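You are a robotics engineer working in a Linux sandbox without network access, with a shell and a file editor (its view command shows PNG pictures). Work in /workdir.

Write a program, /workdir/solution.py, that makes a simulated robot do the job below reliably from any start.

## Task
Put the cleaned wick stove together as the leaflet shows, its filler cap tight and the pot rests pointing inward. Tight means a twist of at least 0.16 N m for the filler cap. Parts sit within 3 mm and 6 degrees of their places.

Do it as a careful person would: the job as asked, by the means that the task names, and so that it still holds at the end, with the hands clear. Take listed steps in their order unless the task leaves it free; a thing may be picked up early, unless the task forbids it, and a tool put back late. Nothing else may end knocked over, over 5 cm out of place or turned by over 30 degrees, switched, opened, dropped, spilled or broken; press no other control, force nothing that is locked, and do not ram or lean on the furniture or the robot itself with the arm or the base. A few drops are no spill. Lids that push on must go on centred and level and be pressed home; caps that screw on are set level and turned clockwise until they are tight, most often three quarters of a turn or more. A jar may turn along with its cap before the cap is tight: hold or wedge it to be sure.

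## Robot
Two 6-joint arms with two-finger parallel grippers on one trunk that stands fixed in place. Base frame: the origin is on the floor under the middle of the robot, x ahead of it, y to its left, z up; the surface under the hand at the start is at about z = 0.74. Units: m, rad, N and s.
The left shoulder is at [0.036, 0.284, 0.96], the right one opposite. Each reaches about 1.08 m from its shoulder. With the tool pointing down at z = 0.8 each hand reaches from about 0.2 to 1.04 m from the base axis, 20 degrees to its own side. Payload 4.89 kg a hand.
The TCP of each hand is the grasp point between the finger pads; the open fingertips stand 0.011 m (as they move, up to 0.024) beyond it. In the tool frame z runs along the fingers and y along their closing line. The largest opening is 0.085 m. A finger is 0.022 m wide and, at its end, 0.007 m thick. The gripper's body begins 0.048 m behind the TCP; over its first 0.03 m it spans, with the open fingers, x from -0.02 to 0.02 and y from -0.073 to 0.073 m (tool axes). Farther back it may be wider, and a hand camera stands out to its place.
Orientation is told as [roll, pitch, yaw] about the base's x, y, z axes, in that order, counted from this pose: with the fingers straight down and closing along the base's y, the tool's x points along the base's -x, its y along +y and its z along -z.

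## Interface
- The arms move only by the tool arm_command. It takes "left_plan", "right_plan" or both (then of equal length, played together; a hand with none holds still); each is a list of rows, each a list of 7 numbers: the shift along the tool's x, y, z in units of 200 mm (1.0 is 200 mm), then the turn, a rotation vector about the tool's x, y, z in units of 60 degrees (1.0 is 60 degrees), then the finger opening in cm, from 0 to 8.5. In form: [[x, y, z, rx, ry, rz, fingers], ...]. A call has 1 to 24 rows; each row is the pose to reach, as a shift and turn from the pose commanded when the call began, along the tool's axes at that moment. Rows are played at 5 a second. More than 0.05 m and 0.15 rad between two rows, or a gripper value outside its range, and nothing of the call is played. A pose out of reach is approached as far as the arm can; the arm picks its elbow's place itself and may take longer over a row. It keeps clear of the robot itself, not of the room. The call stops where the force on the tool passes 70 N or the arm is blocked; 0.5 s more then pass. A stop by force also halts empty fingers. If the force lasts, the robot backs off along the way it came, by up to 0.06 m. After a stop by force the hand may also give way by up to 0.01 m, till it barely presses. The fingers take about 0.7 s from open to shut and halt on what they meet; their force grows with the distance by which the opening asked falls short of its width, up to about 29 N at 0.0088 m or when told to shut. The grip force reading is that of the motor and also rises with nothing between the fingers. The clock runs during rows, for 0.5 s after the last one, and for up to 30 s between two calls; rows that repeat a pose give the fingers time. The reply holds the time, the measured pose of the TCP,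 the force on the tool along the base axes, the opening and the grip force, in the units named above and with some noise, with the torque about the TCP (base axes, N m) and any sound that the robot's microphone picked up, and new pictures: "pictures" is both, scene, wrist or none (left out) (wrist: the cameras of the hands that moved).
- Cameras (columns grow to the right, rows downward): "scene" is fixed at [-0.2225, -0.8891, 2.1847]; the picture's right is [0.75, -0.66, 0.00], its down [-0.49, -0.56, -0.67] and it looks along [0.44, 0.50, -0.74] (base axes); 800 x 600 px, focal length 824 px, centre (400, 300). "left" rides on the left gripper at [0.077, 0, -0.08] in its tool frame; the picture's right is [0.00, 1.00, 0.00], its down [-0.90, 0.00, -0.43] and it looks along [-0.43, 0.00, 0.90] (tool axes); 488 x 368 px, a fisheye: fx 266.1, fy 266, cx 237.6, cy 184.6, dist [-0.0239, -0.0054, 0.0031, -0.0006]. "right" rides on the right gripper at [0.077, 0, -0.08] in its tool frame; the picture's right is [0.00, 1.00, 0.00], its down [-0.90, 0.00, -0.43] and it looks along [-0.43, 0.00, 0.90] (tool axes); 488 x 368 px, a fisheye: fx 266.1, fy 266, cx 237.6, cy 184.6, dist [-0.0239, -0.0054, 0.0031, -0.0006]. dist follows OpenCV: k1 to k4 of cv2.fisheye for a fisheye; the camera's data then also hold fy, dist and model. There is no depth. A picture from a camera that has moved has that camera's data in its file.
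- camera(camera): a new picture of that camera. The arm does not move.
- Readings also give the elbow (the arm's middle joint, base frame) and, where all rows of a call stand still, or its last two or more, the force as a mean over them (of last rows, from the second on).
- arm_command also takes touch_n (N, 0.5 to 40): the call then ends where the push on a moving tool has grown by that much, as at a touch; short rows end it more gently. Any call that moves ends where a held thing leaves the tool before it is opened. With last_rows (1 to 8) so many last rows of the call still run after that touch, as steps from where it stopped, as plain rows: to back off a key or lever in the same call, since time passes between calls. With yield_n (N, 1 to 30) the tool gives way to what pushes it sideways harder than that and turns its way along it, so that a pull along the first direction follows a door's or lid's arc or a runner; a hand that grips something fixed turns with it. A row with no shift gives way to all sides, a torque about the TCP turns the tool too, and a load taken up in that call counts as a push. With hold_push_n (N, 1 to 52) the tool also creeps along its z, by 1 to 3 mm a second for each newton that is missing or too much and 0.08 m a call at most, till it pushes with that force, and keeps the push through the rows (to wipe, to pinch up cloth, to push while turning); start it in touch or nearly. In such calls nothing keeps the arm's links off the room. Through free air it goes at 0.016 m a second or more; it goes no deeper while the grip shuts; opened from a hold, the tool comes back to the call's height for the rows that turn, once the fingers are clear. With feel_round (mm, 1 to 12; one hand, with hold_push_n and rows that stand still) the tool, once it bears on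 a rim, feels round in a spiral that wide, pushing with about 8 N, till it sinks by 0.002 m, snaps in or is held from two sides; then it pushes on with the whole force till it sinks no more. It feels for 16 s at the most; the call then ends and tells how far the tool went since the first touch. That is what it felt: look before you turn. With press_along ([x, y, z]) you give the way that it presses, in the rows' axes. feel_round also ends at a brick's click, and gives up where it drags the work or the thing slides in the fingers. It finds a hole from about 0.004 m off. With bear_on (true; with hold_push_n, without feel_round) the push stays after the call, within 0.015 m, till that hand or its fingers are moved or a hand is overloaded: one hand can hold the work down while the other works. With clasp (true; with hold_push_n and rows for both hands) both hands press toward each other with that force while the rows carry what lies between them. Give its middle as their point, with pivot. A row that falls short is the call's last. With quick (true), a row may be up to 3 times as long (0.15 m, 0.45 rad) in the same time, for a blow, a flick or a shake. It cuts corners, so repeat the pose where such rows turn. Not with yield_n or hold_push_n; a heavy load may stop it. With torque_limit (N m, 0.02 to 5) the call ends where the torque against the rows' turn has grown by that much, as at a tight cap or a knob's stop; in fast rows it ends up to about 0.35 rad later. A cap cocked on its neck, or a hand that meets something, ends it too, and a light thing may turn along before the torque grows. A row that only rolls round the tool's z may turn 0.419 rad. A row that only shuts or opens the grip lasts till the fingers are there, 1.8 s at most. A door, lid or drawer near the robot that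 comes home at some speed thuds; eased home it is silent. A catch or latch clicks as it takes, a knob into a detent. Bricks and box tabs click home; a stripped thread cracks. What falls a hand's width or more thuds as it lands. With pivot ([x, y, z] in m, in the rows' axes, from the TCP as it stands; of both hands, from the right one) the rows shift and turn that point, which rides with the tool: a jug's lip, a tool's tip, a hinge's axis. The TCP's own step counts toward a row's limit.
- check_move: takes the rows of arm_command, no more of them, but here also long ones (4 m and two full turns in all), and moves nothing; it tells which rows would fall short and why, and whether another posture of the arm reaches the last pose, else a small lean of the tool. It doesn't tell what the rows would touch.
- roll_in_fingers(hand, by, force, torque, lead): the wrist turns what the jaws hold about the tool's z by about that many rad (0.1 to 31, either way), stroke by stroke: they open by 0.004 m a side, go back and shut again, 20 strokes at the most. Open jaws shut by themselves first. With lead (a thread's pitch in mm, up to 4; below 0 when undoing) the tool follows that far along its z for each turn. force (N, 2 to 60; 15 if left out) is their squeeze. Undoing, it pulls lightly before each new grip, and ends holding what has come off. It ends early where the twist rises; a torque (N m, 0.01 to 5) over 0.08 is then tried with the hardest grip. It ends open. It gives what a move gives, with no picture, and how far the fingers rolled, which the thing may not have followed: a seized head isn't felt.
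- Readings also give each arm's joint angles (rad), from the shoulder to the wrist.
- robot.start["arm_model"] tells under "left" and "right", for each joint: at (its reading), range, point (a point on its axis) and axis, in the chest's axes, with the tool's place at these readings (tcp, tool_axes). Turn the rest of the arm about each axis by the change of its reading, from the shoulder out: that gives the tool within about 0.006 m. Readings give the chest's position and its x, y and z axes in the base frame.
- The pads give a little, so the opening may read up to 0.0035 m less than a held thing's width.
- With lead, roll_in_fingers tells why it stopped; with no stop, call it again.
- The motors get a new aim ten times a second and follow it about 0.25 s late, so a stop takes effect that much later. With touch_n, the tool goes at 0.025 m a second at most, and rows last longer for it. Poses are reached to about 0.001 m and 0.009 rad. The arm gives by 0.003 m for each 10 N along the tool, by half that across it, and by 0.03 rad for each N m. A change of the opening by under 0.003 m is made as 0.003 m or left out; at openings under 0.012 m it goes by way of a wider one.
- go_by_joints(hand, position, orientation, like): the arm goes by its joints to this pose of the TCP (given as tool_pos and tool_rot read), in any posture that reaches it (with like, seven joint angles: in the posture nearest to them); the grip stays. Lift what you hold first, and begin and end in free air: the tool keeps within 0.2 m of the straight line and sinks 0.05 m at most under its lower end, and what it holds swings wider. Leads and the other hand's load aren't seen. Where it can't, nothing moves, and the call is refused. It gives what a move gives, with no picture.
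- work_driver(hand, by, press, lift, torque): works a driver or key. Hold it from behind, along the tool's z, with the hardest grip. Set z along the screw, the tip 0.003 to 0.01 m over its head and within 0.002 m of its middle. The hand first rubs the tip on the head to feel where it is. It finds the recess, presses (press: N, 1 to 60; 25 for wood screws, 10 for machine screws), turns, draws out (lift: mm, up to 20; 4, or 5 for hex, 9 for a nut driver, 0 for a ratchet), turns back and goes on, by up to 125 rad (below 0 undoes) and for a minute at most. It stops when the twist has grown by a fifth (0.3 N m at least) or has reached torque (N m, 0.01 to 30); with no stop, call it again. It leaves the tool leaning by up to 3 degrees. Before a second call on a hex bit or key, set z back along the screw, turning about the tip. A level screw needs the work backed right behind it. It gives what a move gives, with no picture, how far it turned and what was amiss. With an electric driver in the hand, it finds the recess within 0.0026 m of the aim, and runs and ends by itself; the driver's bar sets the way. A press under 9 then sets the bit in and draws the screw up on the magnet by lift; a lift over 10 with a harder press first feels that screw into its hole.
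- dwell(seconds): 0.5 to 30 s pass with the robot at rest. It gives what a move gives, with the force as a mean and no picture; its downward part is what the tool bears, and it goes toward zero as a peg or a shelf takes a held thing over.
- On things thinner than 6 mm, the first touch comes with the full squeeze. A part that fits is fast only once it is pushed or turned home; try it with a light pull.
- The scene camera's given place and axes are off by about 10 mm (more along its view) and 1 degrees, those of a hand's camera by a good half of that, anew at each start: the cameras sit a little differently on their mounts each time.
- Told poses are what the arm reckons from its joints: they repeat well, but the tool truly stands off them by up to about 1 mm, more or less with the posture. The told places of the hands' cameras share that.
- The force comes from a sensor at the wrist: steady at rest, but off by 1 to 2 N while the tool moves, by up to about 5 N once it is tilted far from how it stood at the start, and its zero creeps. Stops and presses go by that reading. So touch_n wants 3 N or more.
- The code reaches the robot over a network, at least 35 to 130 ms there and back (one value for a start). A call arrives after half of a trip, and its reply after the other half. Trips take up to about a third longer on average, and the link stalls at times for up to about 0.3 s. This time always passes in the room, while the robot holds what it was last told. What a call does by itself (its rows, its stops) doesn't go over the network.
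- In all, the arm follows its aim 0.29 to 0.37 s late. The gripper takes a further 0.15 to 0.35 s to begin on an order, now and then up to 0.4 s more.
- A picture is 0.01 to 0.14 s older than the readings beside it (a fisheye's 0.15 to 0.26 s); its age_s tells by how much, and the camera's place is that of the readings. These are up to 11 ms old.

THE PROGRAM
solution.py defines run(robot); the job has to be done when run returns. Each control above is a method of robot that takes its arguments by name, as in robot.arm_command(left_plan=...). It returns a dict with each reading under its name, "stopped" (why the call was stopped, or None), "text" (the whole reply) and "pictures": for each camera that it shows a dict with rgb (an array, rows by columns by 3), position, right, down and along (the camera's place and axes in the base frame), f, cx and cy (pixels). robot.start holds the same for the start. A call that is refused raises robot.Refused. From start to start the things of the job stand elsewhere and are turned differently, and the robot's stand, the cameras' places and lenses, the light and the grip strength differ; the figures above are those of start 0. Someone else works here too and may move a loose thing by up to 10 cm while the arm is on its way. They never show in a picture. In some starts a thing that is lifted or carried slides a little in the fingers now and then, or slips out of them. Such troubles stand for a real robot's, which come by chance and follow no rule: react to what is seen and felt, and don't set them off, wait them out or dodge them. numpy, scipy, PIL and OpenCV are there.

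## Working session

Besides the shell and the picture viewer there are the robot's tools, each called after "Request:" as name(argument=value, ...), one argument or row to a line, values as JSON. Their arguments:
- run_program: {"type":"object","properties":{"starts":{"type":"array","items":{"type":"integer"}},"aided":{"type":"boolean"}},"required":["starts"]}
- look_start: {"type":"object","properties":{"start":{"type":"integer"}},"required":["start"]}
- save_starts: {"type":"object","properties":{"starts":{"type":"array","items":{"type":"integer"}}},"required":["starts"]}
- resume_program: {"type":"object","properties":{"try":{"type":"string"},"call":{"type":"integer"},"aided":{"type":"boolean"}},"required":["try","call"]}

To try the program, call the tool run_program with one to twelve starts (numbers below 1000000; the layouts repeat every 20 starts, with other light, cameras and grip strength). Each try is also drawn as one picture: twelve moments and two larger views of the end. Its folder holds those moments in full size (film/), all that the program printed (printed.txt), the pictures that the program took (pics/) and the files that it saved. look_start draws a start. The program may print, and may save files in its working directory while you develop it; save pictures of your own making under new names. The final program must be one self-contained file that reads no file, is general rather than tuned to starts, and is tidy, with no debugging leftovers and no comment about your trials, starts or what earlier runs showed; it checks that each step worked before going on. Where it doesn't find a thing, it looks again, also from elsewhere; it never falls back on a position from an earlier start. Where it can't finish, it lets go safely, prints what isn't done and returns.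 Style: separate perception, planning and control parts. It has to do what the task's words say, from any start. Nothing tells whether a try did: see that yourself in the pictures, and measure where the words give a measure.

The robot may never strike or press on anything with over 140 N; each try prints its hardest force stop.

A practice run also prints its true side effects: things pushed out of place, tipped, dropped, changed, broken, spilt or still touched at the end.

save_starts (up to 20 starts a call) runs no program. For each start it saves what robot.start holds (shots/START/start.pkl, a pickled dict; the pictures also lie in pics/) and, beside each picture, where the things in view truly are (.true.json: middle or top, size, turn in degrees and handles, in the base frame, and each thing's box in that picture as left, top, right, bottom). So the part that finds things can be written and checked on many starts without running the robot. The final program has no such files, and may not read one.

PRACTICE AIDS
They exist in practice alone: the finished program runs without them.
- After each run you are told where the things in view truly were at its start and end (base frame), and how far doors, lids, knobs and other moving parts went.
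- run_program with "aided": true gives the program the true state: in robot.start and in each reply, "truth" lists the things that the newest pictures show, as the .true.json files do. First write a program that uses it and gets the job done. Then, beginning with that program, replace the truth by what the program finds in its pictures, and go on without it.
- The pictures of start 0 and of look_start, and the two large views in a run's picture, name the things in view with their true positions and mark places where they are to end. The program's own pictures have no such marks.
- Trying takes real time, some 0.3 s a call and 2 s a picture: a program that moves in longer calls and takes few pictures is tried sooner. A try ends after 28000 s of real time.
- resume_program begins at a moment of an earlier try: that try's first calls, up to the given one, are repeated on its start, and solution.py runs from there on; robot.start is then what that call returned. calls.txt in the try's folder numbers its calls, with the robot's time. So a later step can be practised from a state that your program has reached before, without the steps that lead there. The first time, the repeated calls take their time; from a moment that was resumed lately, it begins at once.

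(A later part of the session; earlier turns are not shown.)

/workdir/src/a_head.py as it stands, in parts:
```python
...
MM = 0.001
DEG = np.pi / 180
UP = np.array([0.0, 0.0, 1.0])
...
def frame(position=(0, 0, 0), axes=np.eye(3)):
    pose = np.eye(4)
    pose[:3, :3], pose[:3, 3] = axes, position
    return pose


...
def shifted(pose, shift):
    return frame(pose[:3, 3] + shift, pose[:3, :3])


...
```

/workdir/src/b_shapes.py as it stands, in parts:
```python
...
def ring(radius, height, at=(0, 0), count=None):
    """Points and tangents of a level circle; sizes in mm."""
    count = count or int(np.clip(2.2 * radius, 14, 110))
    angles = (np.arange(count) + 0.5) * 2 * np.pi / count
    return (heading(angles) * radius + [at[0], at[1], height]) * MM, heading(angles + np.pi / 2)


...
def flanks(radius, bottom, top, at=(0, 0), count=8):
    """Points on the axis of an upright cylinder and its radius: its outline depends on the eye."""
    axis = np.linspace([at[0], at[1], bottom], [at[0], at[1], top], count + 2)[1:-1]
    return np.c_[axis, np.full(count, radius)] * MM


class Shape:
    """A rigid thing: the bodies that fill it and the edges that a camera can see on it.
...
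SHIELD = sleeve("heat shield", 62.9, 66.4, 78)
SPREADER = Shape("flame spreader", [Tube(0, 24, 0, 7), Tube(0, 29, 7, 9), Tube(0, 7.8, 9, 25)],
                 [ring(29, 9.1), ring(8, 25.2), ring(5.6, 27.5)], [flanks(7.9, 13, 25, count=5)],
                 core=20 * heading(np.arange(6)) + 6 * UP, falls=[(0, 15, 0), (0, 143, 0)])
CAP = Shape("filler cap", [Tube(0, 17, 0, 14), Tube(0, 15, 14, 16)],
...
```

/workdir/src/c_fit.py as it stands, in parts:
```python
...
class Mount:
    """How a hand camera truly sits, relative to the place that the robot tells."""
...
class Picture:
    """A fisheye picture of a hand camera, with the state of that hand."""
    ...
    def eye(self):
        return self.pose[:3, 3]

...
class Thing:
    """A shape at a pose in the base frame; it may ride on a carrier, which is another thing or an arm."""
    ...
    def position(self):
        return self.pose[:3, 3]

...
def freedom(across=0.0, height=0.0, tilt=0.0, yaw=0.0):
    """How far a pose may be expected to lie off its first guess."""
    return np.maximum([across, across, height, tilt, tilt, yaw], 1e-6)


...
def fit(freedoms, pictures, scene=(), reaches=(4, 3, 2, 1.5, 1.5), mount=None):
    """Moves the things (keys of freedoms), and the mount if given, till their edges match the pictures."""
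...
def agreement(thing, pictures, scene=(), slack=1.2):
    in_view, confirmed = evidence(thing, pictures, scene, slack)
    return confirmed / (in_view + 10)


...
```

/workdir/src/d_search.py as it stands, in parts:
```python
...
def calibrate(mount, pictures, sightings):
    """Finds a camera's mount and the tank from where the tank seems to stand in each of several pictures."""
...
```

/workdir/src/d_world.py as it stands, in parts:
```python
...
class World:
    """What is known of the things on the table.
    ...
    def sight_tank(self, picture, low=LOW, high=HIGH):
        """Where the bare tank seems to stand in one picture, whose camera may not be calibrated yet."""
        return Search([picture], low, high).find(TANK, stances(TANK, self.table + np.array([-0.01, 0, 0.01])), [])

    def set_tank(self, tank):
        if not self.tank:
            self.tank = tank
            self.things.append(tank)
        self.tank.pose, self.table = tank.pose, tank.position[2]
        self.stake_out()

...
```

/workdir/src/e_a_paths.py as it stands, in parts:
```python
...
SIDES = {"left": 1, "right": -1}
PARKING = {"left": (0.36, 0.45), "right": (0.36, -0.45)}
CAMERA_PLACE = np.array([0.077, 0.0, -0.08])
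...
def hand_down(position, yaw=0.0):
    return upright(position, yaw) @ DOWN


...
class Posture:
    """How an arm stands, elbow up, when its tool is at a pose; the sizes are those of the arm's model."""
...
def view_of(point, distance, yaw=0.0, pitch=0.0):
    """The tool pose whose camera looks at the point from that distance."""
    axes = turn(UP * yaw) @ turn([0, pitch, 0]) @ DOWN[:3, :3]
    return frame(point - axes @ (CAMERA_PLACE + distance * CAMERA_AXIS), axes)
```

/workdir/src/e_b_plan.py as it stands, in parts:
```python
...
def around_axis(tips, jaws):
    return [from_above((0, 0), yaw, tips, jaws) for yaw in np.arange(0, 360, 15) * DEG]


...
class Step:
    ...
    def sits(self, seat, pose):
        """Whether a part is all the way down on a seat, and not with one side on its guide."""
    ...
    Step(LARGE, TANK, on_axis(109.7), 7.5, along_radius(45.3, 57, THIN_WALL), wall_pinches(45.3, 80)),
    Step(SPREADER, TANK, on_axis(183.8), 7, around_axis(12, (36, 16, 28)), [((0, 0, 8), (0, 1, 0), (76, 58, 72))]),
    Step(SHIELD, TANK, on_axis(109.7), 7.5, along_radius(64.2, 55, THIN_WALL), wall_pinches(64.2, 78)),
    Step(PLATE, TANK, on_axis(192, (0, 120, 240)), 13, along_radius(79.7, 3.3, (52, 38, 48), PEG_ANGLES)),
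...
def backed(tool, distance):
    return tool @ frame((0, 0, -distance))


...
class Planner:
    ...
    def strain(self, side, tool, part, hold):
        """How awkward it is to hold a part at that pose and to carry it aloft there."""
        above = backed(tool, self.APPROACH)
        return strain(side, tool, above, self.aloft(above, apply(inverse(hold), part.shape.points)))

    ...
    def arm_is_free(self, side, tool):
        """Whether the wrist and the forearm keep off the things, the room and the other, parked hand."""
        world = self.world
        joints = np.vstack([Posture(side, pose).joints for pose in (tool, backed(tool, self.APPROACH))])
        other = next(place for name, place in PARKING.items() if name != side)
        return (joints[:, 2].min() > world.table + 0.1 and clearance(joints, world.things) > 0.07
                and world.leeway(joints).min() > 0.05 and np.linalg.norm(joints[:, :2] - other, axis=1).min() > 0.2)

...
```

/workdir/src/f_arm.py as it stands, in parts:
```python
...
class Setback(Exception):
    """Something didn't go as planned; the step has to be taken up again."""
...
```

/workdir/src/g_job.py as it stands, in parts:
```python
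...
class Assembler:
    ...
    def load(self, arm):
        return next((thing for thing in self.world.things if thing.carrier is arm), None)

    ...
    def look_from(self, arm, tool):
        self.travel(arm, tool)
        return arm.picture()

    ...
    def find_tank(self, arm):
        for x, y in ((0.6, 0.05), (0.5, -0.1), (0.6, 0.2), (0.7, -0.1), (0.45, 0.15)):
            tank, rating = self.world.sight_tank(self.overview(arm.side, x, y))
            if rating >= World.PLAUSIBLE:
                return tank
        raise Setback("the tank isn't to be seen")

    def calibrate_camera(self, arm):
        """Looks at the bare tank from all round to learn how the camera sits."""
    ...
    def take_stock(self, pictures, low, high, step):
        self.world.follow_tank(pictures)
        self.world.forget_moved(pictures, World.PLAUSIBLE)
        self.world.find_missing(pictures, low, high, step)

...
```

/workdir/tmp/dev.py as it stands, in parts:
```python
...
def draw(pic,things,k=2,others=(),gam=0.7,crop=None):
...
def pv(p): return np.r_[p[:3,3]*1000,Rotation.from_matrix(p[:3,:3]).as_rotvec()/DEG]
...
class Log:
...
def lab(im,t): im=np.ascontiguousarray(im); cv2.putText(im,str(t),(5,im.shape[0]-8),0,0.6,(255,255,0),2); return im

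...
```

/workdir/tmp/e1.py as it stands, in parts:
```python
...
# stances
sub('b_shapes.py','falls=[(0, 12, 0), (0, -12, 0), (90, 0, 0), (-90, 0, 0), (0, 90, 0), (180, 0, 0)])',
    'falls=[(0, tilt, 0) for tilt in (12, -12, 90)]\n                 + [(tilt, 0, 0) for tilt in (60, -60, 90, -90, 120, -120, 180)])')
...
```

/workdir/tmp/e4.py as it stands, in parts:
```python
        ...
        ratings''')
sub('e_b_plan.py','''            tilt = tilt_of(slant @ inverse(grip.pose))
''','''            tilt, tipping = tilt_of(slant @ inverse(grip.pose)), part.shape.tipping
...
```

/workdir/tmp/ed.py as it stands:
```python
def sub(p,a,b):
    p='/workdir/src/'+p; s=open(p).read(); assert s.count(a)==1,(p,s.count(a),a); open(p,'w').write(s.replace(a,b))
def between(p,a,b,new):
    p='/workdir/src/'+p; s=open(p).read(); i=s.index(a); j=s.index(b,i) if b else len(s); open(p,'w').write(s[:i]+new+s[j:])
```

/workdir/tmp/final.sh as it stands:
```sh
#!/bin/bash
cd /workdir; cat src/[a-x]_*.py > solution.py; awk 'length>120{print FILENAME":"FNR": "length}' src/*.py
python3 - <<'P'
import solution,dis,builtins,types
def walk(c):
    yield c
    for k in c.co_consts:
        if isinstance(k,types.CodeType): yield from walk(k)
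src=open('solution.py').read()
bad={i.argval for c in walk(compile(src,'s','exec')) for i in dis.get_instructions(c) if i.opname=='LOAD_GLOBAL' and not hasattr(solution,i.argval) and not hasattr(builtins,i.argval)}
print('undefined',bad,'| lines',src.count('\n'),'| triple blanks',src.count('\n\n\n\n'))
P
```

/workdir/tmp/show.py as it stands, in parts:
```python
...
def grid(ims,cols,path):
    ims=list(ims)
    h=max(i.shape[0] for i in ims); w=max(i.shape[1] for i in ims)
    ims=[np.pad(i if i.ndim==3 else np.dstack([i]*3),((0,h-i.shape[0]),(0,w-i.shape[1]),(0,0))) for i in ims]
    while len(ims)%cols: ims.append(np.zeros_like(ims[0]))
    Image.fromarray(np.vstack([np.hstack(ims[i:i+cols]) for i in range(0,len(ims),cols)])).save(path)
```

View /workdir/tmp/a.png

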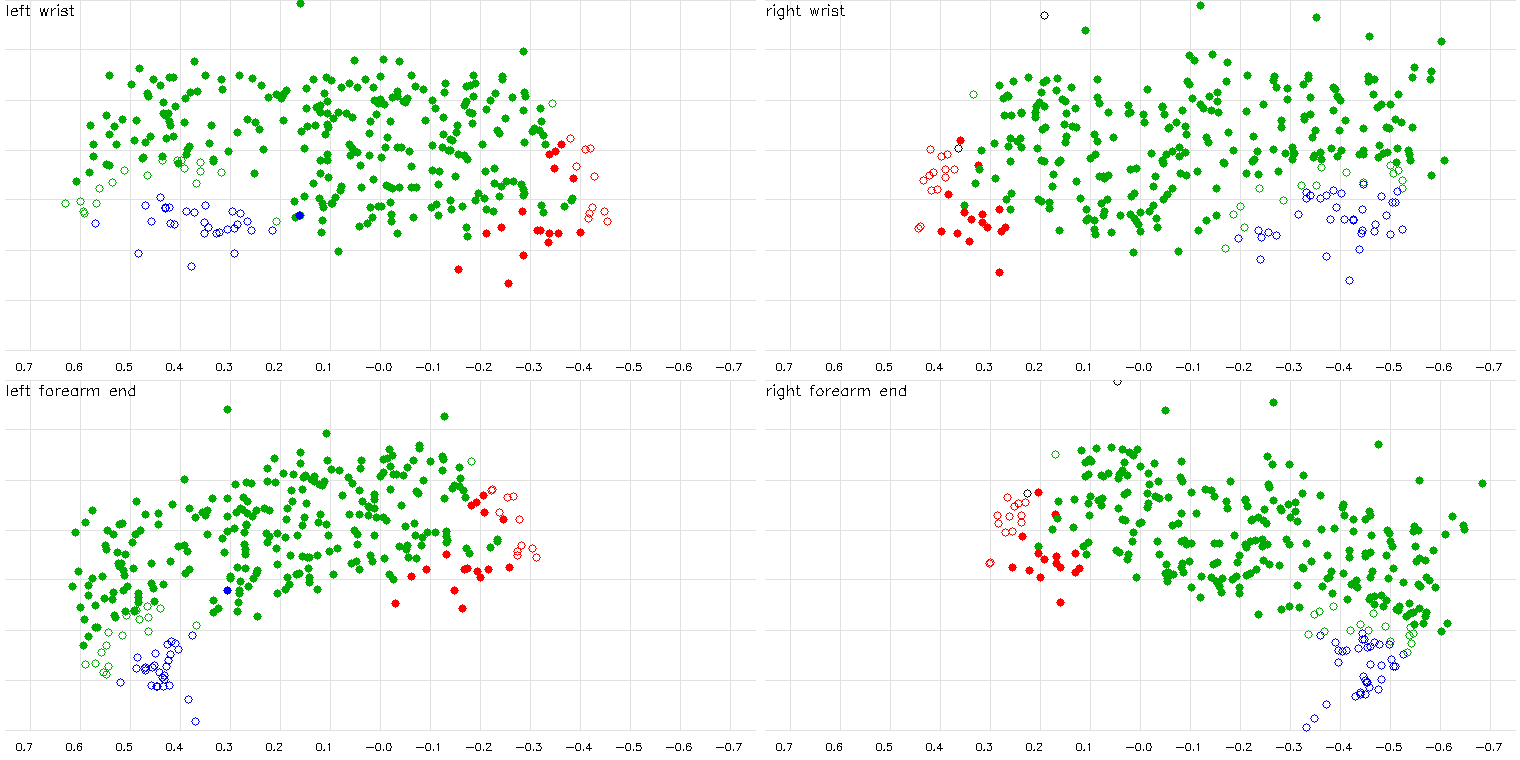

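```bash
cd /workdir/tmp && cat > e6.py <<'E'
from ed import *
sub('b_shapes.py','''[ring(29, 9.1), ring(8, 25.2), ring(5.6, 27.5)], [flanks(7.9, 13, 25, count=5)],
''','''[ring(24, 0, count=14), ring(29, 9.1), ring(8, 25.2), ring(5.6, 27.5)], [flanks(7.9, 13, 25, count=5)],
''')
sub('e_b_plan.py','''around_axis(12, (36, 16, 28)), [((0, 0, 8), (0, 1, 0), (76, 58, 72))]),''','''around_axis(12, (36, 16, 28)),
         [((0, 0, 22), (0, 1, 0), (36, 16, 28)), ((0, 0, 8), (0, 1, 0), (76, 58, 72))]),''')
sub('e_b_plan.py','''        other = next(place for name, place in PARKING.items() if name != side)
''','''        across = -SIDES[side] * joints[:, 1] - 0.75 * joints[:, 0]
''')
sub('e_b_plan.py','''np.linalg.norm(joints[:, :2] - other, axis=1).min() > 0.2)''','''across.max() < 0.02)''')
sub('e_b_plan.py','the other, parked hand."""','the other, parked arm."""')
E
python3 e6.py; ./final.sh; cat >> dev.py <<'E'
def shot(path,mount=None,opening=0.085):
    import json
    d=json.load(open(path[:-4]+'.json')); d['rgb']=cv2.imread(path)[...,::-1].copy()
    cam=np.column_stack([d['right'],d['down'],d['along']]); ax=Rotation.from_matrix(cam@np.linalg.inv(np.array([[0,1,0],[-0.9025,0,-0.4307],[-0.4307,0,0.9025]]).T)).as_matrix()
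    p=Picture(d,mount or Mount(),frame(np.array(d['position'])-ax@CAMERA_PLACE,ax),opening); p.rgb=d['rgb']; return p
E
cat > v5.py <<'E'
from dev import *
R=load('/workdir/runs/027_start232/reach.pkl'); sw=[]; bad=0; lost=0
for side,tool,n,t in R:
    a,b=Posture(side,hand_down([*PARKING[side],1.1])),Posture(side,tool)
    if 'joint 6' in t: sw.append(abs(b.roll+b.bearing-a.roll-a.bearing)); continue
    J=np.vstack([Posture(side,p).joints for p in (tool,backed(tool,0.05))]); free=(-SIDES[side]*J[:,1]-0.75*J[:,0]).max()<0.02 and np.isfinite(strain(side,tool,backed(tool,0.05),shifted(backed(tool,0.05),UP*0.2)))
    bad+=free and 'every row' not in t; lost+=(not free) and 'every row' in t
print('least swing of joint-6 cases',np.sort(sw)[:5],'wrongly free',bad,'wrongly barred',lost)
fs=sorted(glob.glob('/workdir/runs/025_start205/pics/*_[lr]*.png'))[2:44]; W=World(); ims=[]
for f in fs:
    p=shot(f); t,r=W.sight_tank(p); print(f.split('/')[-1][:5],(p.tool[:3,3]*1000).round(),pv(t.pose)[[0,1,2,5]].round(),'%.2f'%r,end=' | ')
    ims.append(lab(cv2.resize(draw(p,[t],1),None,fx=0.55,fy=0.55,interpolation=cv2.INTER_AREA),f.split('/')[-1][:5]+' %.2f'%r))
grid(ims,7,'/workdir/tmp/a.png')
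E
python3 v5.py | head -1
```

```text
undefined set() | lines 1704 | triple blanks 0
least swing of joint-6 cases [3.14 3.17 3.17 3.19 3.19] wrongly free 1 wrongly barred 54
```

View /workdir/tmp/a.png

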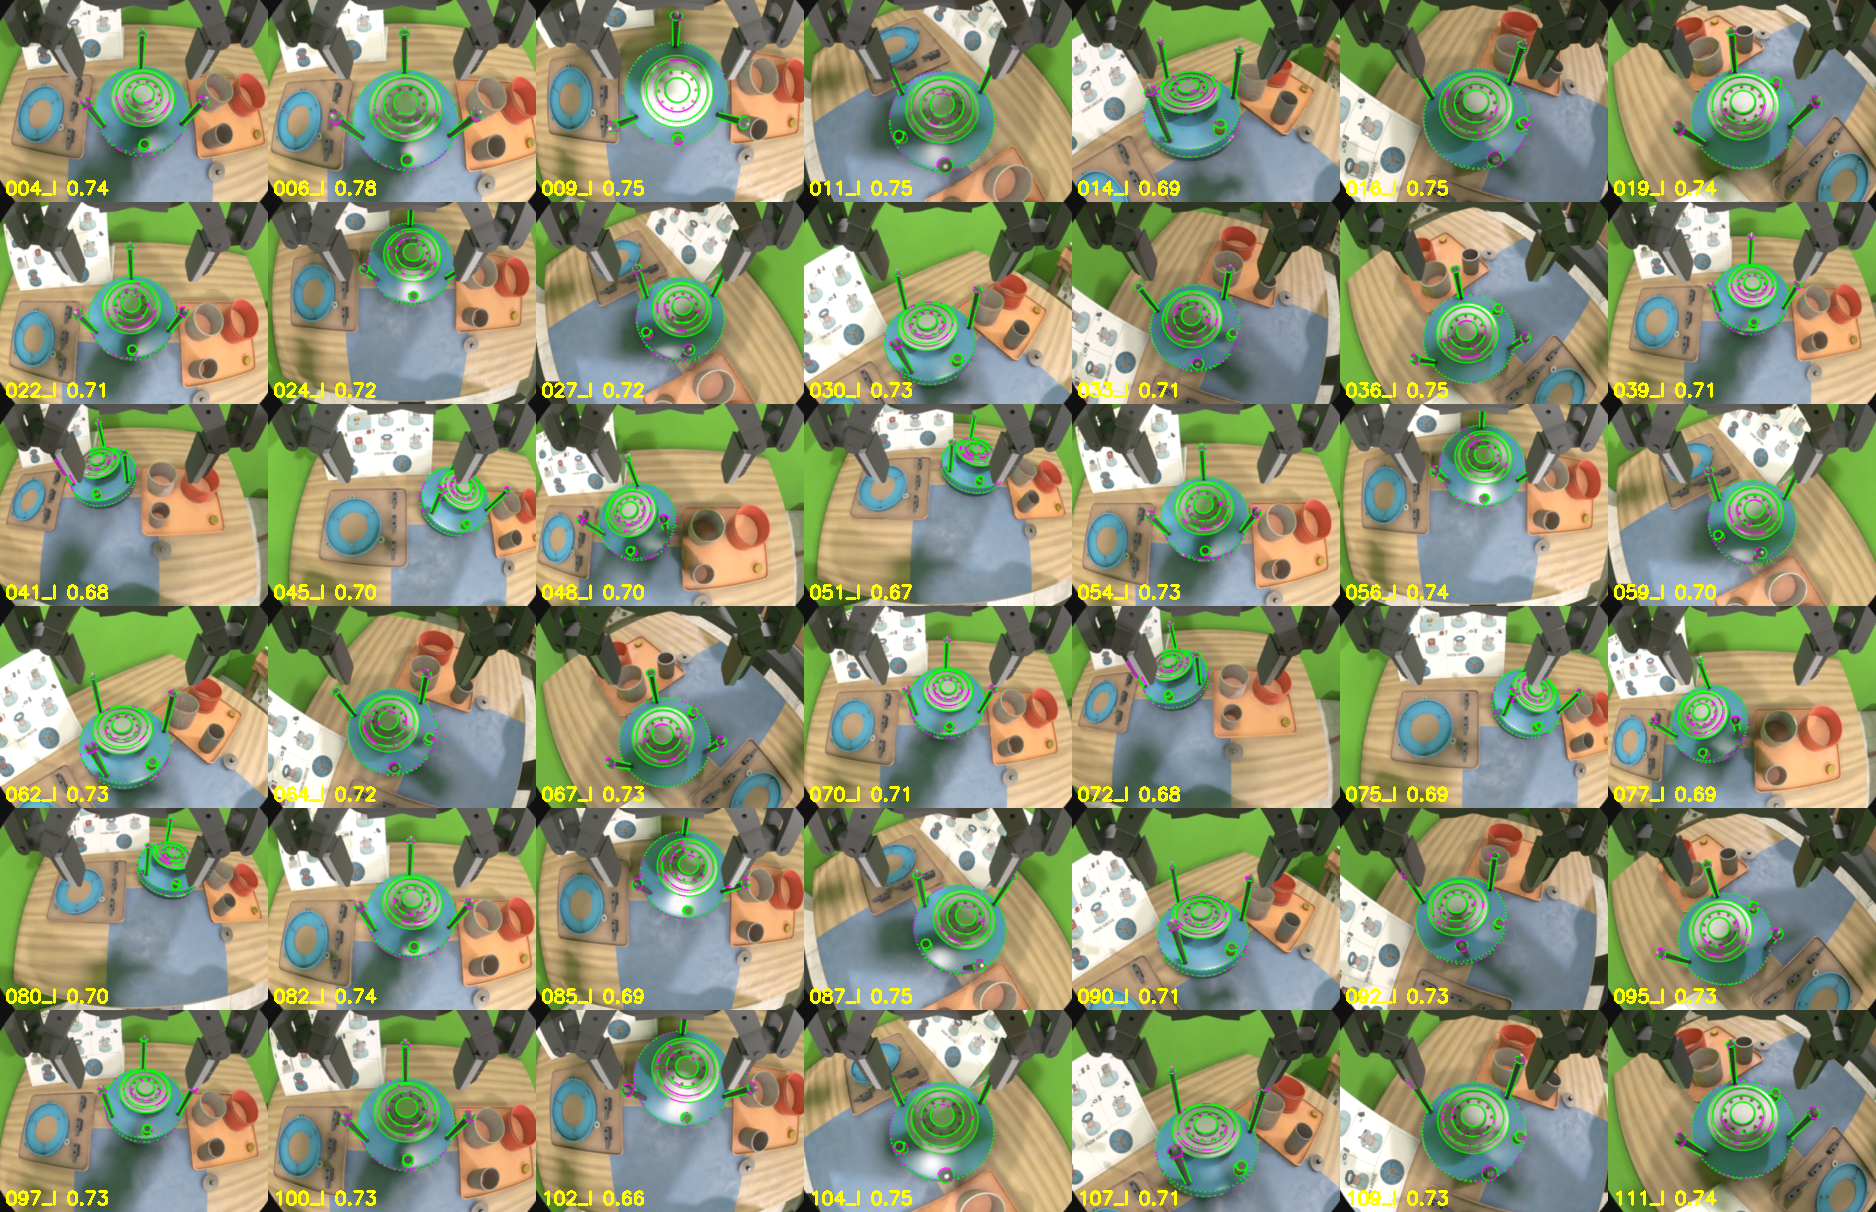

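```bash
cd /workdir/tmp && python3 v5.py | tail -1 | tr '|' '\n' | sed -n '1,8p'; cat > e7.py <<'E'
from ed import *
between('g_job.py','    def calibrate_camera(self','    def take_stock(self','''    def calibrate_camera(self, arm):
        """Looks at the bare tank from all round to learn how the camera sits."""
        arm.mount.pose, pictures, sightings = np.eye(4), [], []
        tank, bar = self.find_tank(arm), World.PLAUSIBLE + 0.05
        for yaw, pitch in ((0, 0), (0, 25), (60, 0), (-40, -20), (-70, 0), (-130, 0)):
            view = view_of(tank.position + UP * 0.125, 0.26, yaw * SIDES[arm.side] * DEG, pitch * DEG)
            pictures.append(self.look_from(arm, view))
            sightings.append(self.world.sight_tank(pictures[-1], tank.position - 0.15, tank.position + 0.15))
            if sightings[-1][1] >= bar:
                tank = sightings[-1][0]
        if max(rating for _, rating in sightings) < World.PLAUSIBLE:
            raise Setback("the tank was lost from sight")
        tank = calibrate(arm.mount, pictures, sightings)
        if min(agreement(tank, [picture]) for picture in pictures) < bar:
            raise Setback("the views of the tank don't agree")
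        self.world.set_tank(tank)

''')
E
python3 e7.py; ./final.sh; cat > v6.py <<'E'
from dev import *
# spreader ratings with and without the foot ring on logged pictures
old=Shape("flame spreader", SPREADER.bodies,[ring(29, 9.1), ring(8, 25.2), ring(5.6, 27.5)], [flanks(7.9, 13, 25, count=5)])
for run,s in ((26,205),(26,232),(23,48),(23,50),(23,53),(23,55)):
    L=Log(run,s); out=[]
    for i in range(len(L)):
        p=L[i]; sp=[t for t in p.things if t.shape is SPREADER]
        if not sp or not any(k in p.e['tag'] for k in ('grasp','look_at_work','pick','check_seated')) : continue
        t=sp[0]
        if np.linalg.norm(t.position-p.tool[:3,3])>0.1 or any(u.shape is SHIELD and u.position[2]>0.8 for u in p.things): continue
        oth=[u for u in p.things if u is not t]; a,b=Thing(old,t.pose),Thing(SPREADER,t.pose)
        for x in (a,b): fit({x:freedom(3*MM,5*MM,4*DEG)},[p],oth,(6,4,3,2,1.5,1.5))
        out.append('%.2f/%.2f(%.1f)'%(agreement(a,[p],oth),agreement(b,[p],oth),np.linalg.norm(a.position-b.position)*1000))
    print(s,*out)
E
python3 v6.py
```

```text
004_l [ 600.   50. 1050.] [669.  38. 741.   1.] 0.74 
 006_l [ 634.   38. 1021.] [669.  38. 741.   1.] 0.78 
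 009_l [ 683.   45. 1021.] [668.  38. 742.   1.] 0.75 
 011_l [ 652.    7. 1022.] [668.  33. 741.   1.] 0.75 
 014_l [ 602.   88. 1003.] [744.  31. 740.   2.] 0.69 
 016_l [ 731.   64. 1018.] [746.  31. 741.   2.] 0.75 
 019_l [ 768.   59. 1020.] [749.  28. 741.   2.] 0.74 
 022_l [ 675.   16. 1082.] [741.  30. 741.   2.] 0.71 
undefined set() | lines 1704 | triple blanks 0
205 0.05/0.05(0.0) 0.65/0.65(0.0) 0.61/0.61(0.0) 0.66/0.66(0.0) 0.56/0.56(0.0) 0.64/0.64(0.0)
232 0.69/0.69(0.0) 0.06/0.06(0.0) 0.57/0.57(0.0) 0.52/0.52(0.0) 0.53/0.53(0.0) 0.49/0.49(0.0) 0.58/0.58(0.0)
48 0.04/0.04(0.0) 0.65/0.65(0.0) 0.65/0.65(0.0) 0.66/0.66(0.0) 0.56/0.56(0.0) 0.55/0.55(0.0)
50 0.16/0.16(0.0) 0.13/0.13(0.0) 0.71/0.71(0.0) 0.55/0.55(0.0) 0.54/0.54(0.0) 0.52/0.52(0.0) 0.55/0.55(0.0)
53 0.03/0.03(0.0) 0.63/0.63(0.0) 0.45/0.45(0.0) 0.47/0.47(0.0) 0.43/0.43(0.0) 0.52/0.52(0.0)
55 0.06/0.06(0.0) 0.63/0.63(0.0) 0.60/0.60(0.0) 0.61/0.61(0.0) 0.55/0.55(0.0) 0.55/0.55(0.0)
```

```bash
cd /workdir; ls; ls tmp; wc -l src/*; cat tmp/final.sh; cat tmp/t_plan.py
```

```text
pics
runs
shots
solution.py
solution_v5.py
solution_v6.py
src
src_v1
src_v2
src_v3
src_v4
start0
tmp
a.png
b.png
ba.py
base.py
c.png
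chk.py
d.sh
dev.py
e1.py
e2.py
e3.py
e4.py
e5.py
e6.py
e7.py
ed.py
final.sh
geo.py
hooks.py
meas.py
meas2.py
mk.sh
mount3L.npy
n.sh
o1.txt
o2.txt
rings.py
sheet.py
sheet0.png
sheet1.png
show.py
t1.py
t_det.py
t_fall.py
t_held.py
t_plan.py
t_post.py
t_ring.py
t_seam.py
t_search.py
v1.py
v2.py
v3.py
v4.py
v5.py
v6.py
x_drop.py
x_drop2.py
x_reach.py
  140 src/a_head.py
  151 src/b_shapes.py
  241 src/c_fit.py
  133 src/d_search.py
  191 src/d_world.py
   79 src/e_a_paths.py
  268 src/e_b_plan.py
   95 src/f_arm.py
  406 src/g_job.py
 1704 total
#!/bin/bash
cd /workdir; cat src/[a-x]_*.py > solution.py; awk 'length>120{print FILENAME":"FNR": "length}' src/*.py
python3 - <<'P'
import solution,dis,builtins,types
def walk(c):
    yield c
    for k in c.co_consts:
        if isinstance(k,types.CodeType): yield from walk(k)
src=open('solution.py').read()
bad={i.argval for c in walk(compile(src,'s','exec')) for i in dis.get_instructions(c) if i.opname=='LOAD_GLOBAL' and not hasattr(solution,i.argval) and not hasattr(builtins,i.argval)}
print('undefined',bad,'| lines',src.count('\n'),'| triple blanks',src.count('\n\n\n\n'))
P
exec(open('tmp/dev.py').read())
import json,time
def note(*a): pass
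def world_of(s):
    W=World(); T={}
    for f in glob.glob(f'/workdir/shots/{s}/pics/*.true.json'):
        for t in json.load(open(f))['things']: T[(t['name'],tuple(t['centre']))]=t
    for (n,c),t in T.items():
        sh=SHAPES.get('tray' if 'tray' in n else n)
        if not sh: continue
        yaw=(t['yaw']+(0 if sh is REST else 90))*DEG; p=np.r_[c[:2],t['foot_top_z'][0]]
        if sh is REST: p=p+0.012*heading(yaw)
        if sh is PLATE: p=p-0.010*heading(yaw)
        th=Thing(sh,upright(p,yaw))
        if sh is TANK: W.set_tank(th)
        else: W.things.append(th)
    return W
if __name__=='__main__':
  for s in range(20):
    W=world_of(s); P=Planner(W); out=[]; t0=time.time()
    for st in LEAFLET:
        if not W.loose(st.shape): out.append('--'); continue
        tr=P.plan(st)
        if tr is None: out.append('NONE'); break
        out.append(f"{tr.side[0]}{tr.cost:.1f}@{lean_and_yaw(tr.part.pose@tr.grip.pose)[1]/DEG:.0f}"+("s" if tr.grip.flaw else "")+('D' if tr.spot is not None else ''))
        b=W.base_of(st); tr.part.pose=b.pose@(tr.seat if tr.seat is not None else W.free_seats(st)[0]); tr.part.ride(b)
    print(s,out,'%.1fs'%(time.time()-t0))
```

```bash
cd /workdir; cat src/g_job.py
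```

```text
# ======================================================================================
# Control: the job
# ======================================================================================

class Assembler:
    """Works through the leaflet; looks before each move that matters and checks each result."""

    ATTEMPTS = 8
    FIRM, TIGHT = 0.2, 0.28

    def __init__(self, robot):
        self.arms = {side: Arm(robot, side) for side in SIDES}
        self.world = World()
        self.planner = Planner(self.world)
        self.active = self.arms["right"]

    # ---- moving about ----

    def load(self, arm):
        return next((thing for thing in self.world.things if thing.carrier is arm), None)

    def aloft(self, arm, tool):
        part = self.load(arm)
        return self.planner.aloft(tool, apply(part.local, part.shape.points) if part else None)

    def travel(self, arm, goal):
        """Goes up, over everything, and ends aloft at or above the goal."""
        if self.active not in (None, arm):
            self.park(self.active)
        self.active = arm
        start, goal = (within_reach(arm.side, self.aloft(arm, tool)) for tool in (arm.pose, goal))
        arm.go(start, *(self.aloft(arm, tool) for tool in straight_path(arm.side, start, goal, 0.036, 0.12)))

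    def park(self, arm):
        self.active = arm
        self.travel(arm, hand_down([*PARKING[arm.side], self.world.table + 0.38]))
        self.active = None

    # ---- looking ----

    def look_from(self, arm, tool):
        self.travel(arm, tool)
        return arm.picture()

    def overview(self, side, x, y, yaw=0.0):
        """A picture of the table around a place."""
        self.arms[side].asked = 0.085
        leftmost = self.world.middle[1] + 0.36 if self.world.tank else 0.25
        place = [np.clip(x, 0.35, 0.72), np.clip(y, -0.5, leftmost), self.world.table + 0.31]
        return self.look_from(self.arms[side], hand_down(place, yaw))

    def find_tank(self, arm):
        for x, y in ((0.6, 0.05), (0.5, -0.1), (0.6, 0.2), (0.7, -0.1), (0.45, 0.15)):
            tank, rating = self.world.sight_tank(self.overview(arm.side, x, y))
            if rating >= World.PLAUSIBLE:
                return tank
        raise Setback("the tank isn't to be seen")

    def calibrate_camera(self, arm):
        """Looks at the bare tank from all round to learn how the camera sits."""
        arm.mount.pose, pictures, sightings = np.eye(4), [], []
        tank, bar = self.find_tank(arm), World.PLAUSIBLE + 0.05
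        for yaw, pitch in ((0, 0), (0, 25), (60, 0), (-40, -20), (-70, 0), (-130, 0)):
            view = view_of(tank.position + UP * 0.125, 0.26, yaw * SIDES[arm.side] * DEG, pitch * DEG)
            pictures.append(self.look_from(arm, view))
            sightings.append(self.world.sight_tank(pictures[-1], tank.position - 0.15, tank.position + 0.15))
            if sightings[-1][1] >= bar:
                tank = sightings[-1][0]
        if max(rating for _, rating in sightings) < World.PLAUSIBLE:
            raise Setback("the tank was lost from sight")
        tank = calibrate(arm.mount, pictures, sightings)
        if min(agreement(tank, [picture]) for picture in pictures) < bar:
            raise Setback("the views of the tank don't agree")
        self.world.set_tank(tank)

    def take_stock(self, pictures, low, high, step):
        self.world.follow_tank(pictures)
        self.world.forget_moved(pictures, World.PLAUSIBLE)
        self.world.find_missing(pictures, low, high, step)

    def survey(self, side, step=None):
        """Looks over one side of the tank and notes the things there."""
        sign, middle = SIDES[side], self.world.tank.position[1]
        pictures = [self.overview(side, x, middle + sign * y)
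                    for x, y in ((0.68, 0.16), (0.68, 0.34), (0.5, 0.34), (0.5, 0.16))]
        edges = np.sort([middle - sign * 0.12, sign])
        self.take_stock(pictures, (0, edges[0]), (1, edges[1]), step)

    def look_around(self, place, step, yaw=0.0):
        """Takes stock anew around a place where something has changed."""
        side = "left" if place[1] > self.world.tank.position[1] else "right"
        pictures = [self.overview(side, place[0] + x, place[1] + y, yaw)
                    for x, y in ((0.08, 0), (-0.03, 0.09), (-0.03, -0.09))]
        self.take_stock(pictures, place[:2] - 0.28, place[:2] + 0.28, step)

    def measure_stack(self, arm, tool):
        """Measures the tank, and each part on it, from where the plate is going to hide them."""
        arm.asked = 0.085
        pictures = [self.look_from(arm, tool)]
        if not self.world.follow_tank(pictures):
            raise Setback("the tank isn't where it was")
        pictures.append(self.look_from(arm, shifted(arm.pose, UP * 0.04)))
        self.world.refine({thing: freedom(MM, MM, 0, DEG * bool(thing.shape.period))
                           for thing in riders(self.world.tank, self.world.things)}, pictures, (3, 2, 1.5, 1.5))

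    def check_hold(self, arm, pictures):
        """Measures how the part lies in the fingers, where it may have slid."""
        part = self.load(arm)
        if not arm.holds() or not self.world.follow_held(part, pictures):
            raise Setback(f"the {part.shape.name} isn't held as it should be")

    def look_at_work(self, arm, base):
        """Measures the held part and its base in one picture."""
        world, pictures = self.world, [arm.picture()]
        self.check_hold(arm, pictures)
        if self.load(arm).shape is PLATE:
            found = world.rating(base, pictures) >= World.PLAUSIBLE + 0.05 or world.follow_tank(pictures)
        else:
            found = world.follow_tank(pictures)
            world.refine({base: freedom(MM, MM, 0.2 * DEG * (base.shape is PLATE), 0.5 * DEG)}, pictures, (2, 1.5, 1.5))
        if not found:
            raise Setback("the tank isn't where it was")

    # ---- handling ----

    @contextlib.contextmanager
    def working_at(self, tool):
        """Has the planner shun a pose if the work there goes wrong."""
        try:
            yield
        except Setback:
            self.planner.misses.append(tool)
            raise

    def grasp(self, arm, part, grip):
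        """Comes down on a part, looking from afar and from near, and shuts the fingers on it."""
        world, name = self.world, part.shape.name

        def come_to(distance):
            if arm.feel(backed(part.pose @ grip.pose, distance), 5) > 2.5 * MM:
                raise Setback(f"something is in the way to the {name}")

        arm.grip, arm.asked, arm.slipped = grip, grip.opening, False
        with self.working_at(part.pose @ grip.pose):
            pictures = [self.look_from(arm, backed(part.pose @ grip.pose, Planner.APPROACH))]
        if not world.follow_tank_if_seen(pictures) or world.forget_moved(pictures):
            raise Setback("something has been moved")
        with self.working_at(part.pose @ grip.pose):
            come_to(Planner.APPROACH)
            if world.confirm(part, [arm.picture()], slightly(part)) < World.GONE:
                world.forget([part])
                raise Setback(f"the {name} isn't where it was")
            arm.go(backed(part.pose @ grip.pose, Planner.APPROACH))
            come_to(0)
            arm.set_fingers(0)
            if not arm.holds():
                raise Setback(f"the fingers didn't get the {name}")

    def pick(self, arm, part, grip):
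        """Takes a part and lifts it clear of the ground; one that hangs badly is set back."""
        self.grasp(arm, part, grip)
        place = part.pose
        part.ride(arm)
        if arm.feel(shifted(arm.pose, UP * 0.02), 9) > 5 * MM:
            part.ride(None)
            raise Setback(f"the {part.shape.name} doesn't come free")
        self.check_hold(arm, [arm.picture()])
        if np.linalg.norm((part.pose @ grip.pose)[:3, 3] - arm.position) > 6 * MM:
            arm.feel(shifted(arm.pose, -UP * 0.022), 4, pace=0.003)
            self.let_go(arm)
            part.pose = place
            raise Setback(f"the {part.shape.name} slid in the fingers")

    def let_go(self, arm):
        if self.load(arm):
            self.load(arm).ride(None)
        arm.set_fingers(max(arm.grip.release, arm.asked))
        arm.grip, self.world.focus = None, arm.position
        arm.move(backed(arm.pose, 0.05), pace=0.008, hold=2)

    def put_down(self, arm, spot):
        with self.working_at(spot):
            self.travel(arm, spot)
            if arm.feel(shifted(spot, -UP * 0.01), 4) > 0.03:
                raise Setback("something is in the way to the free spot")
        self.let_go(arm)

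    def set_on(self, arm, step, base, seat):
        """Brings the held part over a seat and lowers it by feel till it's down; tries around where it isn't."""
        part = self.load(arm)

        def tool_at(height, aside=0):
            return shifted(base.pose @ seat, UP * height + aside) @ inverse(part.local)

        def lined_up():
            error = tool_at(step.entry)[:3, 3] - arm.position
            return np.hypot(*error[:2]) < 7 * MM and error[2] > -0.025

        def line_up():
            for _ in range(3):
                if lined_up():
                    return
                self.travel(arm, tool_at(0))
                self.look_at_work(arm, base)
                self.travel(arm, tool_at(0))
                arm.feel(tool_at(step.entry + 0.012), 5)
                self.look_at_work(arm, base)
            if not lined_up():
                raise Setback(f"the {part.shape.name} doesn't get near its seat")

        for aside in [0, 0, *(1.3 * MM * heading(np.array([0, 3, 1, 4, 2, 5]) * 60 * DEG))]:
            line_up()
            arm.go(tool_at(step.entry + 3 * MM, aside))
            arm.settle(tool_at(step.entry + 3 * MM, aside))
            arm.feel(tool_at(-5 * MM, aside), 4, pace=0.002)
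            self.look_at_work(arm, base)
            gap = min(step.gap(base.pose @ seat, pose) for pose in (part.pose, arm.pose @ inverse(arm.grip.pose)))
            if gap < 0.45 * step.entry and lined_up():
                return
            arm.go(shifted(arm.pose, UP * max(step.entry + 6 * MM - gap, 6 * MM)))
            self.look_at_work(arm, base)
        raise Setback(f"the {part.shape.name} doesn't go onto its seat")

    def tighten(self, arm, centre):
        """Screws the cap down stroke by stroke, in a swing that keeps the fingers off the burner; gives its twist.

        The twist is read at rest. Where the fingers slide round the cap short of TIGHT, a steady FIRM will do.
        """
        swing, front, zero = 35 * DEG, yaw_of(self.world.tank.pose), 0.0
        for _ in range(40):
            end = nudged(arm.pose, np.r_[0, 0, 0, UP * wrapped(front - swing - arm.yaw)])
            if arm.move(end, turn_pace=0.1, hold=2, torque_limit=0.12, hold_push_n=3):
                twists = []
                while wrapped(arm.yaw - front) > -swing and len(twists) < 16:
                    arm.move(nudged(arm.pose, np.r_[0, 0, 0, UP * -0.04]), turn_pace=0.021, hold=2)
                    twists.append(arm.torque[2] - zero)
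                    if len(twists) >= 2 and np.mean(twists[-2:]) >= self.TIGHT:
                        return np.mean(twists[-2:])
                if len(twists) == 16 and np.mean(twists[-8:]) >= self.FIRM:
                    return np.mean(twists[-8:])
            arm.set_fingers(arm.grip.release)
            arm.go(hand_down(centre, front + swing), turn_pace=0.3)
            zero = 0.7 * zero + 0.3 * arm.torque[2]
            arm.set_fingers(0)
            if not arm.holds():
                raise Setback("the cap has left the neck")
        raise Setback("the cap doesn't get tight")

    def check_seated(self, arm, step, part, base, seat):
        world, pictures = self.world, [arm.picture()]
        part.ride(base)
        world.follow_tank(pictures)
        part.ride(None)
        freedoms = {part: freedom(2 * MM, 3 * MM, 3 * DEG, 2 * DEG * bool(part.shape.period))}
        if step.shape is not PLATE:
            freedoms[base] = freedom(MM, MM, 0, 0.5 * DEG)
        world.refine(freedoms, pictures)
        if world.rating(part, pictures) < World.GONE or not step.sits(base.pose @ seat, part.pose):
            raise Setback(f"the {step.shape.name} doesn't sit right")
        part.ride(base)

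    # ---- the steps ----

    def close_tank(self, step, arm, cap):
        """Tightens the cap that is held on the neck."""
        tank = self.world.tank
        seat = tank.pose @ step.seats[0]
        twist = self.tighten(arm, np.r_[cap.position[:2], (seat @ arm.grip.pose)[2, 3] + CAP_TRAVEL / 2])
        cap.ride(None)
        cap.pose = seat
        self.let_go(arm)
        self.check_seated(arm, step, cap, tank, step.seats[0])
        print(f"The filler cap is tight at {twist:.2f} N m.")

    def already_there(self, step):
        """Takes over a part that is found on its seat; a cap is made sure of by tightening it."""
        world, base = self.world, self.world.base_of(step)
        for part, seat in itertools.product(world.loose(step.shape), world.free_seats(step)):
            if step.shape is CAP and np.linalg.norm(part.position - (base.pose @ seat)[:3, 3]) < CAP_TRAVEL + 3 * MM:
                part.pose, grip = upright(part.position, yaw_of(base.pose)), step.grips[0]
                arm = self.arms[min(SIDES, key=lambda side: strain(side, part.pose @ grip.pose))]
                self.grasp(arm, part, grip)
                self.close_tank(step, arm, part)
                return True
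            if step.sits(base.pose @ seat, part.pose):
                part.ride(base)
                return True
        return False

    def carry_out(self, step, transfer):
        arm, part, seat, base = self.arms[transfer.side], transfer.part, transfer.seat, self.world.base_of(step)
        if step.shape is PLATE:
            self.measure_stack(arm, base.pose @ seat @ transfer.grip.pose)
        self.pick(arm, part, transfer.grip)
        if step.shape is CAP:
            self.set_on(arm, step, base, shifted(seat, UP * CAP_TRAVEL))
            self.close_tank(step, arm, part)
        else:
            self.set_on(arm, step, base, seat)
            self.let_go(arm)
            self.check_seated(arm, step, part, base, seat)

    def do_step(self, step):
        """Adds one part to the stove; where it lies badly, it is stood on a handy spot first."""
        for _ in range(4):
            for side in SIDES:
                if not self.world.loose(step.shape):
                    self.survey(side, step)
            if not self.world.loose(step.shape):
                self.world.doubts = []
                raise Setback(f"the {step.shape.name} isn't to be seen")
            if self.already_there(step):
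                return
            transfer = self.planner.plan(step)
            if not transfer:
                self.world.forget(self.world.loose(step.shape))
                raise Setback(f"there's no way to take the {step.shape.name}")
            if transfer.spot is None:
                return self.carry_out(step, transfer)
            self.pick(self.arms[transfer.side], transfer.part, transfer.grip)
            self.put_down(self.arms[transfer.side], transfer.spot)
            self.look_around(transfer.part.position, step)
        raise Setback(f"the {step.shape.name} doesn't stay on its foot")

    # ---- recovering ----

    def free_hand(self):
        """Stands what the working hand still holds on a free spot, and draws the hand clear."""
        arm = self.active
        if not arm or not arm.grip:
            return
        part = self.load(arm)
        if part and (arm.slipped or arm.opening < 0.4 * arm.grip.width):
            self.world.things.remove(part)
        elif part:
            arm.feel(shifted(arm.pose, UP * 0.02), 9)
            spot = self.planner.spot(arm.side, part, inverse(part.local), arm.grip)
            return self.put_down(arm, arm.pose if spot is None else spot)
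        self.let_go(arm)

    def regroup(self, step, attempt):
        self.free_hand()
        place = self.world.tank.position if self.world.focus is None else self.world.focus
        self.look_around(place, step, (0.5, 0, -0.5)[attempt % 3])

    def persist(self, action, recover=None):
        """Tries the action till it works; tells whether it did."""
        for attempt in range(self.ATTEMPTS):
            try:
                if attempt and recover:
                    recover(attempt)
                action()
                return True
            except Setback as setback:
                print(f"Setback: {setback}.")
        return False

    def prepare(self, side):
        self.calibrate_camera(self.arms[side])
        self.survey(side)
        self.world.stake_out()

    def inspect(self):
        """Looks the stove over from above, so that a part that has left its place counts as not done."""
        x, y, _ = self.world.tank.position
        side = self.active.side if self.active else "left"
        pictures = [self.overview(side, x - 0.02, y + aside) for aside in (-0.05, 0.05)]
        if not self.world.follow_tank(pictures):
            raise Setback("the stove isn't where it was")
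        self.world.forget_unseated(pictures)

    def open_steps(self):
        return [step for index, step in enumerate(LEAFLET)
                if LEAFLET[:index + 1].count(step) > len(self.world.seated(step.shape))]

    def work_through(self, steps):
        for step in steps:
            self.planner.misses = []
            if not self.persist(lambda: self.do_step(step), lambda attempt: self.regroup(step, attempt)):
                return False
        return self.persist(self.inspect)

    def assemble(self):
        """Does all the steps and tells whether the stove passed its last look-over.

        Of the parts that are found out of place then, only the rests can still be got at.
        """
        going = all(self.persist(lambda: self.prepare(side)) for side in SIDES) and self.work_through(LEAFLET)
        for _ in range(2):
            if going and {step.shape for step in self.open_steps()} == {REST}:
                going = self.work_through(self.open_steps())
        return going

    def finish(self):
        self.free_hand()
        if self.active:
            self.park(self.active)


def run(robot):
    assembler = Assembler(robot)
    inspected = assembler.assemble()
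    cleared = assembler.persist(assembler.finish)
    undone = [step.shape.name for step in assembler.open_steps()]
    undone += ["the last look-over"] * (not inspected) + ["drawing the hands clear"] * (not cleared)
    print("Not done: " + ", ".join(undone) if undone else "The stove is put together.")
```

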